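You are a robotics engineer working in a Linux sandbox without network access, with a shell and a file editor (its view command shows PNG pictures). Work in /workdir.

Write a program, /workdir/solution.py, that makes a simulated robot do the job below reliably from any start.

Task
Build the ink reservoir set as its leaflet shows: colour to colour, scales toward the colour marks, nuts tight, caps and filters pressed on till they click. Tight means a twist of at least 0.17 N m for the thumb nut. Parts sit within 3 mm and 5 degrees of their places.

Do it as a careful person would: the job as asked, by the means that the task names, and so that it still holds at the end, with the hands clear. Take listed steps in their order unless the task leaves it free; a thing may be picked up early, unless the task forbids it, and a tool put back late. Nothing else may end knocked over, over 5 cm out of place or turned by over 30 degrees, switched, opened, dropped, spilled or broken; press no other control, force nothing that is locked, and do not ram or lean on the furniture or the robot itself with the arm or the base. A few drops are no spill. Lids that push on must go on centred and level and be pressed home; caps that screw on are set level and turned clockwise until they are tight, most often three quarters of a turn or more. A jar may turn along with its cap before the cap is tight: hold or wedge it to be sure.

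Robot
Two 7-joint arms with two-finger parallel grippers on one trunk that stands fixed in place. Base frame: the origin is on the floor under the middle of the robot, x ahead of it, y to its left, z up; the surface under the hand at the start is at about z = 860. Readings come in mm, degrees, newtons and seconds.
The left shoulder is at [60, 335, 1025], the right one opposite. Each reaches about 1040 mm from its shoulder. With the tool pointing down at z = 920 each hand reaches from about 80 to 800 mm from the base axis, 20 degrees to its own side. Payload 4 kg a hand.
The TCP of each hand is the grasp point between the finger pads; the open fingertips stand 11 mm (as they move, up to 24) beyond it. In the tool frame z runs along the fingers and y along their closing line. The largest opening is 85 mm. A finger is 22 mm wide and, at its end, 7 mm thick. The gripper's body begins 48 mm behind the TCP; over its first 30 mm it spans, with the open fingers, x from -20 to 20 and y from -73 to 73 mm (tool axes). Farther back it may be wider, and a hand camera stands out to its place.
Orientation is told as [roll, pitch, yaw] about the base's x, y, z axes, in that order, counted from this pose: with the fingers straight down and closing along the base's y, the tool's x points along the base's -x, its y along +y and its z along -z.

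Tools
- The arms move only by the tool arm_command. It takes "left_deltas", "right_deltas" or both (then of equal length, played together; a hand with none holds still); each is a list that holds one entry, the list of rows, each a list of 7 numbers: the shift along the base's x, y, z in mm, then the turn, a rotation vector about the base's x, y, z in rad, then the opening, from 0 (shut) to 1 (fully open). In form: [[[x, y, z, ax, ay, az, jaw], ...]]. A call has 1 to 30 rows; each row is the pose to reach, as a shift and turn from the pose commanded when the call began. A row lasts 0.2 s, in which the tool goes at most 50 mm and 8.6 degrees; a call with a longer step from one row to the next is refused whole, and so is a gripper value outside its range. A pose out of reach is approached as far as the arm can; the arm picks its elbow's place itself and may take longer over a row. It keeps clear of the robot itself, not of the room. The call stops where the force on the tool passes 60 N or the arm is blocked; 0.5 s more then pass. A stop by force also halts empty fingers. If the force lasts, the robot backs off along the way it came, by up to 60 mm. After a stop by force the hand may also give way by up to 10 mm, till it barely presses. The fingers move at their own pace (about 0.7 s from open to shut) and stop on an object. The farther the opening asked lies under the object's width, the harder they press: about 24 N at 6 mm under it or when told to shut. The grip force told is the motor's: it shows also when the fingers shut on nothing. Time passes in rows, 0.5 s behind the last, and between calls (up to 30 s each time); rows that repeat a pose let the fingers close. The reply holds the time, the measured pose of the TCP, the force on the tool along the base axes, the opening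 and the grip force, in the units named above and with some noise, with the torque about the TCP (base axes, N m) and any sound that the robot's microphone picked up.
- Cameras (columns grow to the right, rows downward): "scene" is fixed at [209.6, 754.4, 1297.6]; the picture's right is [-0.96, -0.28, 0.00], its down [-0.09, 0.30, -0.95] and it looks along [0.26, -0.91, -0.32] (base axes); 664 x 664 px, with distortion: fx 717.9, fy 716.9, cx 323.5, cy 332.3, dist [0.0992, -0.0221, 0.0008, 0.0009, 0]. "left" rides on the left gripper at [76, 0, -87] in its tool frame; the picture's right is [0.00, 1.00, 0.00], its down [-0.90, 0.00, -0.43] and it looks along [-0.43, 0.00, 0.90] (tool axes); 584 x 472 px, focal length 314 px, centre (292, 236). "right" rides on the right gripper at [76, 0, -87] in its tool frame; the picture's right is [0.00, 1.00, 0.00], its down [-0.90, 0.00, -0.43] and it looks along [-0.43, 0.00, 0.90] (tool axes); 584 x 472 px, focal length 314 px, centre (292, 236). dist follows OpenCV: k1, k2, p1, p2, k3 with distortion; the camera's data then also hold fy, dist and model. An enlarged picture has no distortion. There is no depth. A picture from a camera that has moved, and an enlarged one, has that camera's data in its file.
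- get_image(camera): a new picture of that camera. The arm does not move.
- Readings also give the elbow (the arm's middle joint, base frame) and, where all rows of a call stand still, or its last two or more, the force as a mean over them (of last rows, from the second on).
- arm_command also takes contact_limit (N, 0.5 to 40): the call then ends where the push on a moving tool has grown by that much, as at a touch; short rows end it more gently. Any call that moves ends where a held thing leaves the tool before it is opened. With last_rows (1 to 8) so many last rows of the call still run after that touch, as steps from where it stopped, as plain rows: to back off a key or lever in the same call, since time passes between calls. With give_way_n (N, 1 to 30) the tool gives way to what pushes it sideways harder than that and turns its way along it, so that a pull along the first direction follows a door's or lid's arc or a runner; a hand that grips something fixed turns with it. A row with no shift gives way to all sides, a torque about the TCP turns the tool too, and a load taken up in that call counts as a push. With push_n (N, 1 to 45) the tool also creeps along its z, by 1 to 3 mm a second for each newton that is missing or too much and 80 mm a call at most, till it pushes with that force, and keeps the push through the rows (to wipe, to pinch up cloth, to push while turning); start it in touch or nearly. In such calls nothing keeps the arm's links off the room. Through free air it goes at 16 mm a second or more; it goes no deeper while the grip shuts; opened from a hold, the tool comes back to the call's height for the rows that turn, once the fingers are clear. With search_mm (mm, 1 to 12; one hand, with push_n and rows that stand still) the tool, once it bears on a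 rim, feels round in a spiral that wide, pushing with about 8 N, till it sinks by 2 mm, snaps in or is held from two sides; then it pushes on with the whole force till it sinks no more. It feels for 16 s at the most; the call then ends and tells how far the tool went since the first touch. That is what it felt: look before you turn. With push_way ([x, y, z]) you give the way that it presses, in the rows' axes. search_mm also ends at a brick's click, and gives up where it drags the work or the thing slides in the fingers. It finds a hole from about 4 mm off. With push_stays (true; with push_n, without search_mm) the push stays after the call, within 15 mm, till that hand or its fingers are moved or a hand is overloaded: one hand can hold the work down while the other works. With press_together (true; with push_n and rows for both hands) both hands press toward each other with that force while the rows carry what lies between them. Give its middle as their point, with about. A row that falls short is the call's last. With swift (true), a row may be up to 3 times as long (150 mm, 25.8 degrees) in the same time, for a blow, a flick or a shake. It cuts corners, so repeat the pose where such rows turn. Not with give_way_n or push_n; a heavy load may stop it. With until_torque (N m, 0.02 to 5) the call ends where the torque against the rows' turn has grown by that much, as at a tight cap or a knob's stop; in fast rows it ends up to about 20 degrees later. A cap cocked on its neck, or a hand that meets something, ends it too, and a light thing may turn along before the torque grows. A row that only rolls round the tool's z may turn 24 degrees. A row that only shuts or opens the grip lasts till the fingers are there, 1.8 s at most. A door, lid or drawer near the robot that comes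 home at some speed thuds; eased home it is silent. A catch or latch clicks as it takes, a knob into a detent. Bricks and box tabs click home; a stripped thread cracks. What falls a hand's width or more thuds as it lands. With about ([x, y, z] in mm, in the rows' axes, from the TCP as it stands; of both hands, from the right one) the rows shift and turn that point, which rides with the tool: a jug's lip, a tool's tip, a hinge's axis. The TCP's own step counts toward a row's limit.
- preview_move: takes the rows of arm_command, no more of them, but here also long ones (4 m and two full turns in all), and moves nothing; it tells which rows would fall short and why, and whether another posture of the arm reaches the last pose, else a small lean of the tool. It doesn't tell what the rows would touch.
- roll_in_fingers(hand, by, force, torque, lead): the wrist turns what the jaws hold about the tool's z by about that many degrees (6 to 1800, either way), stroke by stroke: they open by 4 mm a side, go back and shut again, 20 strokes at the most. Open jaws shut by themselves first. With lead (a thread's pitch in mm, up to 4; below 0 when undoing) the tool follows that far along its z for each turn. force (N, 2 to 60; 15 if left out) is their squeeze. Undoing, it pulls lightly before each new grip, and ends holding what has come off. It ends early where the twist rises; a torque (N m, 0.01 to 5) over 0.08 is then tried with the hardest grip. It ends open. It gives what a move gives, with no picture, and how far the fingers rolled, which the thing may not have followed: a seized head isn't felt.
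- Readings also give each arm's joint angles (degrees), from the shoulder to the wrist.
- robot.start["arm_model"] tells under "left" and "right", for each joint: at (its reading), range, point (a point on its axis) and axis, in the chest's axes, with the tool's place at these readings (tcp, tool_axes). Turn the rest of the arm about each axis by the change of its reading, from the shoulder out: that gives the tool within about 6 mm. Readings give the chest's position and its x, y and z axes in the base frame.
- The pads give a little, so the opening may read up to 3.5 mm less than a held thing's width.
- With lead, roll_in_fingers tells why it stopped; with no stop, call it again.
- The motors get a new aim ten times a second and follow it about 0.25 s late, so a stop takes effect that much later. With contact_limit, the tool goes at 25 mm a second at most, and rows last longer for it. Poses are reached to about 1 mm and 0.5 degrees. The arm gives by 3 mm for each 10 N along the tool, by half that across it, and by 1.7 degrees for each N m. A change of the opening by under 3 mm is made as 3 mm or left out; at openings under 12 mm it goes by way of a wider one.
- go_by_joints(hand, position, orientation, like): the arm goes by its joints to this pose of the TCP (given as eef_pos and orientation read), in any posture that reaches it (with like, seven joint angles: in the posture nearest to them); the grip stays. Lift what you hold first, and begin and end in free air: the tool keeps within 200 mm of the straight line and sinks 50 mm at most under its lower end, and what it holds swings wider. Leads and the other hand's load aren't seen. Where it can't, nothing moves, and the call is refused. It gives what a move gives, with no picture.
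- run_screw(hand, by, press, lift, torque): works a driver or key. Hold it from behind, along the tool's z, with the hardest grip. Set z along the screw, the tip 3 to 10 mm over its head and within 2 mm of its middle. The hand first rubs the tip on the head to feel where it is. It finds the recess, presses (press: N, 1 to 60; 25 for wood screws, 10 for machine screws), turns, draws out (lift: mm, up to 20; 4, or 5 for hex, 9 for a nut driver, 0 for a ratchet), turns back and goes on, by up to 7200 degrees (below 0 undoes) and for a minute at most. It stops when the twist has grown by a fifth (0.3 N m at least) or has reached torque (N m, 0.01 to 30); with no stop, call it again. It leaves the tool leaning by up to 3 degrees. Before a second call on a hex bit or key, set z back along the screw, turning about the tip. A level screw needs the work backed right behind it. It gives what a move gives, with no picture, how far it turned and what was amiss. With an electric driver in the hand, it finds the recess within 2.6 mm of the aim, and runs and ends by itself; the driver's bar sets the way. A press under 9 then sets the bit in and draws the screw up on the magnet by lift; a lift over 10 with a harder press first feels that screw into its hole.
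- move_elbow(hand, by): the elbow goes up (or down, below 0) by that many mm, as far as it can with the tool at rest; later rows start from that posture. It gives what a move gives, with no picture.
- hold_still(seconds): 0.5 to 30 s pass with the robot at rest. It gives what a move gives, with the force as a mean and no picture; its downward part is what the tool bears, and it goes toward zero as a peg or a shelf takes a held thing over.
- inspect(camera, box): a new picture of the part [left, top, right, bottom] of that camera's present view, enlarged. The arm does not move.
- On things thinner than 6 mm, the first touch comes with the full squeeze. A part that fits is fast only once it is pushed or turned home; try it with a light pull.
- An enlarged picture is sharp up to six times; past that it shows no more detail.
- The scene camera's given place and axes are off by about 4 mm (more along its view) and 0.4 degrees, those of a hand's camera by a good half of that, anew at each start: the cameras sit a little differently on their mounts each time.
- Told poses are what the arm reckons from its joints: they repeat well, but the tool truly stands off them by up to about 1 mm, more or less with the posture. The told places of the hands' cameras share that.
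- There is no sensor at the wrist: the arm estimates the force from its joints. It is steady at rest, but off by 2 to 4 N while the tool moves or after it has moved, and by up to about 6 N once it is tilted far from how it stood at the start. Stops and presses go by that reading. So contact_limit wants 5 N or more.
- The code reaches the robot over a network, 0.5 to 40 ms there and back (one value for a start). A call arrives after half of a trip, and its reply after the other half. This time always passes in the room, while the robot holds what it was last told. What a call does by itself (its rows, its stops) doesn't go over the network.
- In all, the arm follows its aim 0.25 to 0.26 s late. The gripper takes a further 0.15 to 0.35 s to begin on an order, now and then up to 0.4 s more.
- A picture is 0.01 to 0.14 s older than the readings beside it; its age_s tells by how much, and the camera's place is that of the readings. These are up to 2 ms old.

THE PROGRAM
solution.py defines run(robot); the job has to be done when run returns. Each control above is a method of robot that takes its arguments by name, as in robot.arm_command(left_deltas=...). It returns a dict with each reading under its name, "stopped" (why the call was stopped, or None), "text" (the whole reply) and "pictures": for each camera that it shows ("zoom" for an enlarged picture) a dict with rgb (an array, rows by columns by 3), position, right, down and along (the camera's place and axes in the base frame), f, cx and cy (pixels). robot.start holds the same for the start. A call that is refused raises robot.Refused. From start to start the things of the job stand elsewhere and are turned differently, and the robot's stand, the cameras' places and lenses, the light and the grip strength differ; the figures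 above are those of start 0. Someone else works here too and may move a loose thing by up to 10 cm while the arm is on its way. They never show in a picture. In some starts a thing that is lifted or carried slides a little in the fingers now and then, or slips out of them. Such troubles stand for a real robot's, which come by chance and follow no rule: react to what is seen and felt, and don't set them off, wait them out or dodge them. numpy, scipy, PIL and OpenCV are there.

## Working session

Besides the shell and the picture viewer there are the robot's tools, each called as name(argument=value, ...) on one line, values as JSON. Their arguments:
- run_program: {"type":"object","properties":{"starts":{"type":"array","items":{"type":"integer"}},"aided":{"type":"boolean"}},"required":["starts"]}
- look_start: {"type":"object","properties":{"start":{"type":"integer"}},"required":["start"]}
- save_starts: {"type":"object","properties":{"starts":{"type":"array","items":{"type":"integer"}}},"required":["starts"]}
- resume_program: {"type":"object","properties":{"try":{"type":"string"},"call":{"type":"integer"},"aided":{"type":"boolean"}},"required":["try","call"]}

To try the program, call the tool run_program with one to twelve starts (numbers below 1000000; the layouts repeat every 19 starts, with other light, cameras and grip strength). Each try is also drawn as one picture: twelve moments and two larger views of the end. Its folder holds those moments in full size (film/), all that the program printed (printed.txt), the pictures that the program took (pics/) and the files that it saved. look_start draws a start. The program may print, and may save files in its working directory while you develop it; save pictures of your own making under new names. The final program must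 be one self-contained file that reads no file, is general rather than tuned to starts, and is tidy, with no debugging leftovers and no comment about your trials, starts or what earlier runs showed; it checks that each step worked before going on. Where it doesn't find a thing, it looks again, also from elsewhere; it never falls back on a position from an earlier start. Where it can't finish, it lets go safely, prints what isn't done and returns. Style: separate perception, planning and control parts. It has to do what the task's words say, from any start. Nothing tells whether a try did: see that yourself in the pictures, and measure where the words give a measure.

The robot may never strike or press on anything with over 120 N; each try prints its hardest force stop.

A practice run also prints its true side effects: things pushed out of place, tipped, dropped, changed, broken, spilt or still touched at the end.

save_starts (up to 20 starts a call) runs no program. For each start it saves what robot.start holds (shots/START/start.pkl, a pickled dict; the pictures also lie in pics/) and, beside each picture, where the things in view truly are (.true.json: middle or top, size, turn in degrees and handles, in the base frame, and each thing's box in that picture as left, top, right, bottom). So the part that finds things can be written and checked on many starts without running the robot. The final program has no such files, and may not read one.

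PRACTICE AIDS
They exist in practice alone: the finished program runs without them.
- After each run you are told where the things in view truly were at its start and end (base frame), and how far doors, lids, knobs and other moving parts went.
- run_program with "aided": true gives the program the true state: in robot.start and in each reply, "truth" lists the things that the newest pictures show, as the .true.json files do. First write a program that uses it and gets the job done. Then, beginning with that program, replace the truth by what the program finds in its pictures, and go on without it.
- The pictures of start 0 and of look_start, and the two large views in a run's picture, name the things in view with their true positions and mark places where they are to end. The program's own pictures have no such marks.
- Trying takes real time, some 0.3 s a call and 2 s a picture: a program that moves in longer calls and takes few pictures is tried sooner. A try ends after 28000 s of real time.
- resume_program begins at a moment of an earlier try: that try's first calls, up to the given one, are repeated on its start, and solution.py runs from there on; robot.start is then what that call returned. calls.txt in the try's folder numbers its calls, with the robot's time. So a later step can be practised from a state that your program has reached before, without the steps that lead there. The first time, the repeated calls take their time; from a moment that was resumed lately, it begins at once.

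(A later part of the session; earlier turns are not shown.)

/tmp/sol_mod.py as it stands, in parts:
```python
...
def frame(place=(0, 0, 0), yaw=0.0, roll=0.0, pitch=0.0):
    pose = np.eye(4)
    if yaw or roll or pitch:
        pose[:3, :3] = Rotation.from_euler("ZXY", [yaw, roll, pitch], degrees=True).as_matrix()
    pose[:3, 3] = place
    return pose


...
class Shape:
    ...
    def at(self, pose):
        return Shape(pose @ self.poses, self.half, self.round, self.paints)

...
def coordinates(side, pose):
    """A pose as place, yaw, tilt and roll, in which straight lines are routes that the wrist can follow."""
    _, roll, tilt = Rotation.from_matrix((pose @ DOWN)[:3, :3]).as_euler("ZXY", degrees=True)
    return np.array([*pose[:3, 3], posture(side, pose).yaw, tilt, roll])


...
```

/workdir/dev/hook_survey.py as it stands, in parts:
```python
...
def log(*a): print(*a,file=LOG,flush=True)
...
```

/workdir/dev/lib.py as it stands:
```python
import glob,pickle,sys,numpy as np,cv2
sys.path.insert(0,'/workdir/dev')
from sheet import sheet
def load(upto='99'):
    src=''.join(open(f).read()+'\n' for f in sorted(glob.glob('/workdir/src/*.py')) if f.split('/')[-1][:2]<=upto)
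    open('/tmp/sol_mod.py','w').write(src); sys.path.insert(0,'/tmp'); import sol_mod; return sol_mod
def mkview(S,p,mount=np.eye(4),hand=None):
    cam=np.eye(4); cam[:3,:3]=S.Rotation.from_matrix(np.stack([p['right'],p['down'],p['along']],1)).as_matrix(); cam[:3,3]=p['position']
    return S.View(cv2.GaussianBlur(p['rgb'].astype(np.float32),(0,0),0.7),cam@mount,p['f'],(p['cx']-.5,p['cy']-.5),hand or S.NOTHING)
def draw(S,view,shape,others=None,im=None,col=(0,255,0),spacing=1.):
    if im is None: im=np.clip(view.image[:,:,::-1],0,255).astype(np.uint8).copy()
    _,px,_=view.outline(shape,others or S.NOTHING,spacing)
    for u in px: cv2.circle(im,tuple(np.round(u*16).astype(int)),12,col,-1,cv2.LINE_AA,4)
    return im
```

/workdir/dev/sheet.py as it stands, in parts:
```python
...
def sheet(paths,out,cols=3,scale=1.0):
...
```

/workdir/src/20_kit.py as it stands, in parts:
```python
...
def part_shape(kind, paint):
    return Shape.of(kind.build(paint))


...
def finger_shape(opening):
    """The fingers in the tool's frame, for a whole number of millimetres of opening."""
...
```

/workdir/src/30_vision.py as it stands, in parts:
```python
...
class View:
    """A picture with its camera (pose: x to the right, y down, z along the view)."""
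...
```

```bash
cd /workdir; cat runs/017_start0/log.txt
```

```text
carrier [604.56924566 -49.52683585 872.22168664] 4.014107704162598
left [ 0.65 -1.36  0.46] [ 0.1  -0.05 -0.01] [0.9317344 1.        1.0726053] [603.8  -49.17 871.05] -0.03623476879420839 14.705938577651978
right [-0.23 -0.61  2.69] [ 0.08 -0.07 -0.05] [0.94938874 1.         1.0569386 ] [603.72 -50.46 871.04] -0.14065873424640116 27.764046907424927
{'black': 75.0, 'blue': 25.0, 'pink': -25.0, 'yellow': -75.0}
  ident [ 546. -429.  906.] ['blue reservoir'] -> [] 3.3
  ident [767.   5. 906.] ['black reservoir'] -> [] 3.8
  ident [ 504. -266.  875.] ['port seal', 'port seal', 'port seal'] -> [('port seal', array([ 504.7, -266.4,  871.2]), 0)] 1.1
  ident [533. -47. 875.] ['port seal', 'port seal', 'port seal'] -> [('port seal', array([532.1, -46.9, 871.2]), 0)] 0.5
  ident [ 517. -114.  875.] ['port seal', 'port seal'] -> [] 0.7
  ident [ 441. -320.  875.] ['thumb nut', 'thumb nut', 'yellow filler cap'] -> [('yellow filler cap', array([ 441.5, -320.4,  873. ]), 0)] 0.8
  ident [ 683. -263.  875.] ['thumb nut', 'thumb nut', 'yellow vent filter'] -> [('thumb nut', array([ 681. , -262.4,  873.1]), 0)] 0.7
  ident [ 682. -311.  875.] ['thumb nut', 'yellow vent filter'] -> [('thumb nut', array([ 676.9, -309.5,  877.9]), 0)] 0.8
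  ident [ 614. -237.  875.] ['yellow vent filter'] -> [('yellow vent filter', array([ 620.1, -237.5,  876.1]), 0)] 0.7
  ident [ 508. -181.  875.] ['blue filler cap', 'blue vent filter'] -> [('blue filler cap', array([ 507.8, -181.2,  873. ]), 0)] 0.6
  ident [ 523. -422.  875.] ['blue vent filter'] -> [] 0.9
  ident [ 563. -420.  875.] ['blue vent filter'] -> [] 1.0
  ident [ 573. -300.  875.] ['pink filler cap', 'pink vent filter'] -> [('pink filler cap', array([ 571.8, -299.5,  873. ]), 0)] 0.6
  ident [ 517. -108.  875.] ['pink vent filter'] -> [('pink vent filter', array([ 520.2, -104.8,  876.1]), 0)] 0.8
  ident [ 409. -241.  875.] ['black vent filter', 'blue vent filter'] -> [] 1.4
  ident [ 415. -219.  875.] ['black vent filter', 'blue vent filter'] -> [] 1.8
  ident [ 678. -125.  875.] ['black vent filter', 'blue vent filter'] -> [] 2.0
  ident [ 637. -291.  875.] ['black filler cap', 'black vent filter'] -> [('black filler cap', array([ 637. , -291.7,  873. ]), 0)] 1.0
  ident [ 501. -395.  875.] ['black vent filter'] -> [] 0.8
  ident [ 549. -395.  875.] ['black vent filter'] -> [] 1.0
  ident [ 508. -421.  875.] ['black vent filter'] -> [] 0.9
  ident [ 586. -395.  875.] ['black vent filter'] -> [] 1.0
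  ident [ 456. -413.  875.] ['black vent filter'] -> [] 1.0
  ident [ 557. -428.  906.] ['blue reservoir'] -> [] 3.0
  ident [ 520. -422.  875.] ['blue vent filter'] -> [] 1.4
  ident [ 557. -420.  875.] ['blue vent filter'] -> [] 0.8
  ident [ 678. -160.  875.] ['blue vent filter'] -> [('blue vent filter', array([ 686.6, -157.6,  870.1]), 0)] 0.8
  ident [ 484. -372.  875.] ['black vent filter'] -> [] 0.8
  ident [ 505. -373.  875.] ['black vent filter'] -> [] 0.9
  ident [ 745. -285.  875.] ['black vent filter'] -> [] 0.8
  ident [ 766. -139.  875.] ['black vent filter'] -> [] 0.9
  ident [ 760. -327.  875.] ['black vent filter'] -> [] 0.9
  ident [ 750. -388.  875.] ['black vent filter'] -> [] 0.8
  ident [ 603. -393.  875.] ['black vent filter'] -> [] 0.9
  ident [ 553. -396.  875.] ['black vent filter'] -> [] 0.9
  ident [ 526. -398.  875.] ['black vent filter'] -> [] 1.0
  ident [ 493. -397.  875.] ['black vent filter'] -> [] 1.0
  ident [646. -43. 875.] ['black vent filter'] -> [] 1.4
  ident [ 584. -422.  875.] ['black vent filter'] -> [] 1.2
  ident [523. 172. 906.] ['yellow reservoir'] -> [] 3.3
  ident [522. 228. 906.] ['yellow reservoir'] -> [] 4.4
  ident [455. 157. 906.] ['blue reservoir'] -> [] 4.7
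  ident [523. 172. 906.] ['yellow reservoir'] -> [] 4.9
  ident [522. 228. 906.] ['yellow reservoir'] -> [] 4.2
  ident [780. -14. 906.] ['black reservoir'] -> [] 4.2
  ident [780.  67. 906.] ['black reservoir'] -> [] 4.7
  ident [410. -76. 875.] ['port seal', 'port seal'] -> [('port seal', array([409.3, -75.5, 865. ]), 0)] 1.3
  ident [400.  18. 875.] ['port seal'] -> [('port seal', array([401.4,  17.4, 865.1]), 0)] 0.8
  ident [579. 298. 875.] ['black vent filter'] -> [] 0.9
  ident [ 404. -140.  875.] ['black vent filter'] -> [] 1.0
  ident [750. 172. 875.] ['black vent filter'] -> [] 1.0
  ident [ 676. -110.  875.] ['black vent filter'] -> [] 1.2
  ident [518. 261. 875.] ['black vent filter'] -> [] 1.1
  ident [ 673. -212.  875.] ['black vent filter'] -> [] 1.3
  ident [718. 164. 875.] ['black vent filter'] -> [] 1.1
  ident [636. 107. 875.] ['black vent filter'] -> [] 1.0
  ident [ 415. -169.  875.] ['black vent filter'] -> [('black vent filter', array([ 414.9, -177.6,  869.7]), 83)] 1.0
  ident [624. 118. 906.] ['black reservoir'] -> [('black reservoir', array([632.8, 133.5, 902.3]), 0)] 1.1
  ident [525. 189. 906.] ['yellow reservoir'] -> [('yellow reservoir', array([535.8, 200.2, 901.2]), 0)] 1.2
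  ident [460. 145. 906.] ['blue reservoir'] -> [('blue reservoir', array([458.5, 140. , 901.1]), 0)] 1.1
  ident [617. 208. 906.] ['pink reservoir'] -> [] 4.3
  ident [ 695. -310.  875.] ['thumb nut'] -> [('thumb nut', array([ 690. , -315.4,  882.9]), 19)] 0.8
  ident [598. 226. 906.] ['pink reservoir'] -> [('pink reservoir', array([616.3, 213.1, 901.8]), 0)] 5.6
  ident [531. 202. 906.] ['yellow reservoir'] -> [('yellow reservoir', array([535.8, 200. , 902.2]), 0)] 1.1
missing [] 175.55968046188354
port seal            [-0.6 -0.6  0.1] 0 0  
port seal            [-1.7 -0.5 -3. ] 0 20  BAD
port seal            [0.1 0.1 0.2] 0 0  
port seal            [-0.3 -0.4  0.1] 0 0  
strap bar            [-0.2 -0.5  0.3] 0 0 -0.1 
thumb nut            [-13.1   3.5  11. ] 0 0  BAD
thumb nut            [-0.  -2.4 16. ] 19 0  BAD
black reservoir      [-0.2  0.5  0.2] 0 0 -0.1 
blue reservoir       [-0.5  1.  -1. ] 0 0 -0.9 
pink reservoir       [ 0.3 -1.9 -0.3] 0 0 -0.2 
yellow reservoir     [-0.2  1.   0.2] 0 0 -0.0 
black filler cap     [-0.  -0.7 -0.2] 0 0  
blue filler cap      [-0.2 -0.2 -0.1] 0 0  
pink filler cap      [-0.2 -0.5 -0.1] 0 0  
yellow filler cap    [-0.5 -0.4 -0.1] 0 0  
black vent filter    [4.1 4.3 0.4] 83 0  BAD
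blue vent filter     [ 686.6 -157.6  870.1] no truth
pink vent filter     [ 520.2 -104.8  876.1] no truth
yellow vent filter   [ 620.1 -237.5  876. ] no truth
```

```bash
cd /workdir; cat >> dev/lib.py <<'EOF'
def recview(S,r):
    tool=r['tool']
    return S.View(r['image'].astype(np.float32)*r['gains'],r['camera'],r['focal'],r['centre'],S.finger_shape(int(round(max(r['width'],0)))).at(tool))
def show(L,idx,cols=4,scale=.5,out='/tmp/a.png'):
    ims=[]
    for i in idx:
        im=L[i]['image'][:,:,::-1].copy(); cv2.putText(im,str(i),(5,40),0,1.3,(0,255,0),3); ims.append(im)
    sheet(ims,out,cols,scale)
EOF
cat dev/sheet.py; python3 - <<'EOF'
import sys; sys.path.insert(0,'dev')
from lib import *
S=load()
D=pickle.load(open('runs/017_start0/log.pkl','rb')); L=D['recs']
for i,r in enumerate(L):
    if i<12 or not r['args']: print(i,r['side'],S.coordinates(r['side'],r['tool']).round(),r['camera'][:3,3].round())
show(L,[i for i,r in enumerate(L) if 1<i<12 or (i>1 and not r['args'])][:16],4,.55)
import json,glob
P=[]
for s in range(19):
    T={}
    for f in glob.glob(f'shots/{s}/pics/*.true.json'):
        for t in json.load(open(f))['things']: T[(t['name'],tuple(t['centre']))]=t
    bar=[t for t in T.values() if t['name']=='strap bar'][0]['centre']
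    P+=[(np.array(t['centre'][:2])-bar[:2]+[-143,0],t['name']) for t in T.values()]
A=np.array([p for p,n in P]); print(A.min(0),A.max(0)); print(np.percentile(A,[1,5,95,99],axis=0))
A=np.array([p for p,n in P if 'reserv' in n]); print(A.min(0),A.max(0))
EOF
```

```text
import sys,cv2,numpy as np
def sheet(paths,out,cols=3,scale=1.0):
    ims=[cv2.imread(p) if isinstance(p,str) else p for p in paths]
    ims=[cv2.resize(i,None,fx=scale,fy=scale,interpolation=cv2.INTER_AREA if scale<1 else cv2.INTER_CUBIC) for i in ims]
    h=max(i.shape[0] for i in ims); w=max(i.shape[1] for i in ims)
    rows=(len(ims)+cols-1)//cols
    S=np.zeros((rows*h,cols*w,3),np.uint8)
    for k,i in enumerate(ims):
        S[(k//cols)*h:(k//cols)*h+i.shape[0],(k%cols)*w:(k%cols)*w+i.shape[1]]=i
    cv2.imwrite(out,S)
if __name__=='__main__':
    sheet(sys.argv[4:],sys.argv[1],int(sys.argv[2]),float(sys.argv[3]))
0 left [ 433.  155. 1125.   -0.    0.   -0.] [ 357.  156. 1212.]
1 right [ 413. -202. 1144.    0.    0.    0.] [ 337. -202. 1232.]
2 left [ 609.  -25. 1029.   -0.  -10.    0.] [ 519.  -24. 1101.]
3 left [ 604.    5. 1026.   90.   -0.    0.] [ 604.  -71. 1112.]
4 left [ 580.  -39. 1025.  210.    0.    0.] [ 6.450e+02 -1.000e+00  1.112e+03]
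5 left [ 604.  -29. 1029.  265.  -10.    0.] [ 611.   62. 1101.]
6 right [ 608.  -73. 1027.   -0.  -11.   -0.] [ 517.  -73. 1099.]
7 right [ 604.  -78. 1027.  -90.  -10.    0.] [ 604.   11. 1100.]
8 right [ 601.  -72. 1028. -210.  -10.   -0.] [ 678. -117. 1100.]
9 right [ 603.  -70. 1027. -265.  -10.    0.] [ 611. -160. 1101.]
10 right [ 539.  -50. 1041.   -0.  -10.    0.] [ 450.  -50. 1112.]
11 right [ 449.  -54. 1065.   15.  -10.   -0.] [ 363.  -76. 1136.]
12 right [ 508. -238. 1040.  -15.  -10.    0.] [ 422. -215. 1111.]
36 right [ 618. -240. 1040.  -15.  -10.    0.] [ 532. -217. 1111.]
53 right [ 480.  -51. 1040.   15.  -10.    0.] [ 394.  -75. 1110.]
72 right [ 618.  -50. 1041.  -15.  -10.   -0.] [ 532.  -27. 1111.]
74 left [ 489.  139. 1041.   15.  -10.    0.] [ 401.  115. 1111.]
77 left [ 600.  148. 1040.   15.  -10.    0.] [ 512.  126. 1111.]
79 right [ 518. -241. 1041. -195.  -10.    0.] [ 603. -264. 1111.]
80 right [ 627. -245. 1040. -225.  -10.    0.] [ 690. -307. 1111.]
83 right [ 489.  -49. 1041. -165.  -10.    0.] [ 574.  -25. 1111.]
84 right [ 625.  -56. 1040. -255.  -10.   -0.] [ 647. -142. 1110.]
87 left [ 498.  141. 1040.  195.  -10.    0.] [ 585.  164. 1112.]
[-226. -324.] [ 99. 296.]
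[[-203.   -296.97]
 [-201.85 -283.  ]
 [  85.    265.  ]
 [  87.97  277.88]]
[-205.  -77.] [ 88. 274.]
```

View /tmp/a.png

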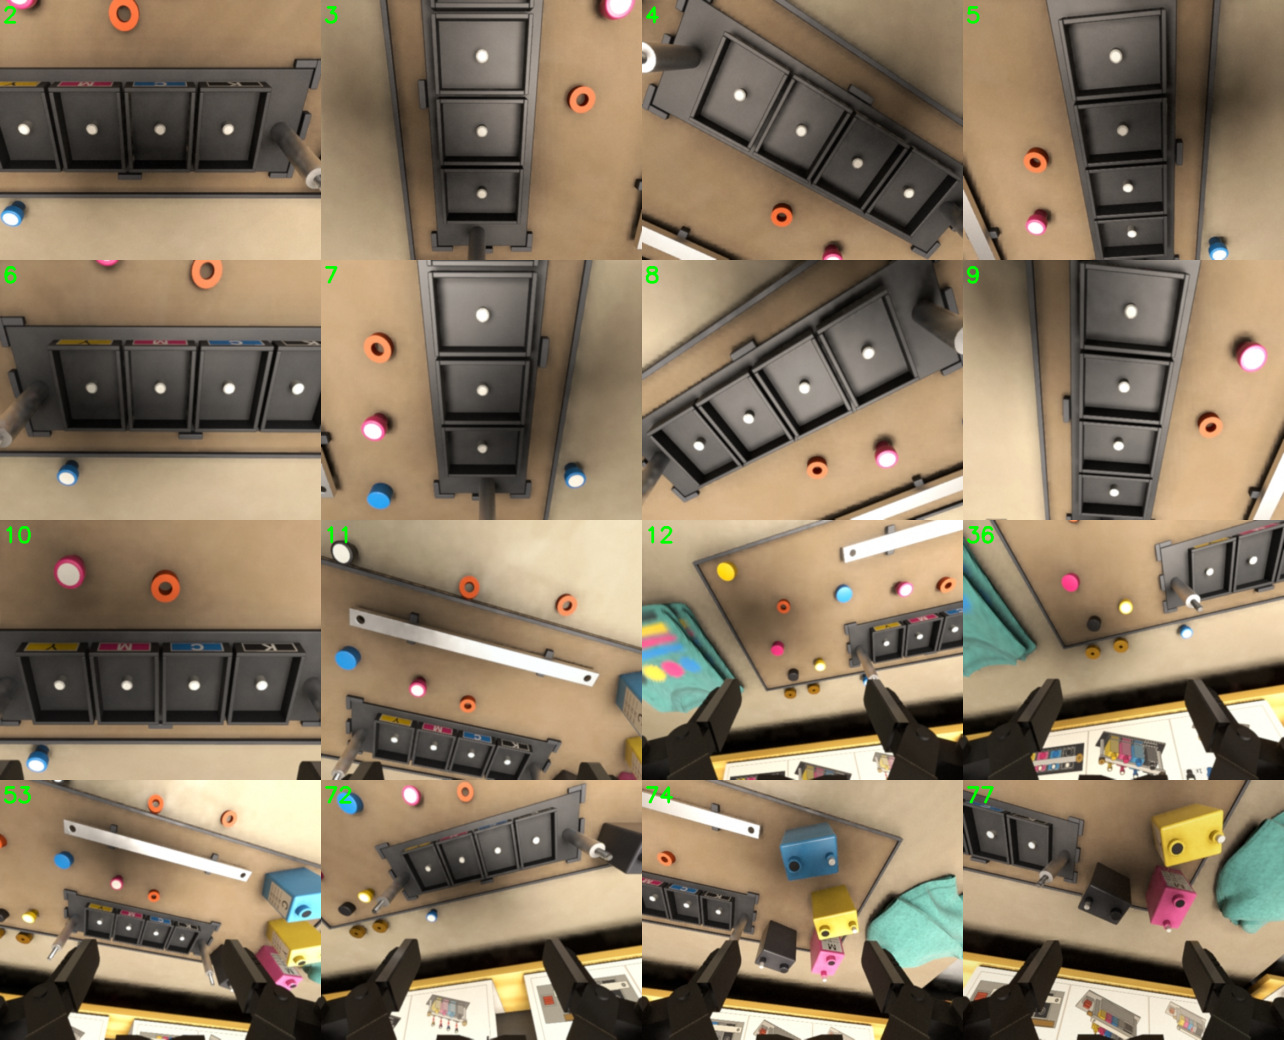

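```bash
cd /workdir; python3 - <<'EOF'
import sys; sys.path.insert(0,'dev')
from lib import *
S=load()
D=pickle.load(open('runs/017_start0/log.pkl','rb')); L=D['recs']
ims=[]
T={t['name']:t for t in D['truth']}
for i in (73,75,76,78,85,86):
    v=recview(S,L[i]); im=None
    for ink in S.INKS:
        t=T[ink+' reservoir']; pose=S.frame((*t['centre'][:2],866),t['yaw']+90)
        im=draw(S,v,S.part_shape(S.RESERVOIR,ink).at(pose),im=im,spacing=3)
    ims.append(im)
sheet(ims,'/tmp/a.png',3,.7)
EOF
```

```text
(no output)
```

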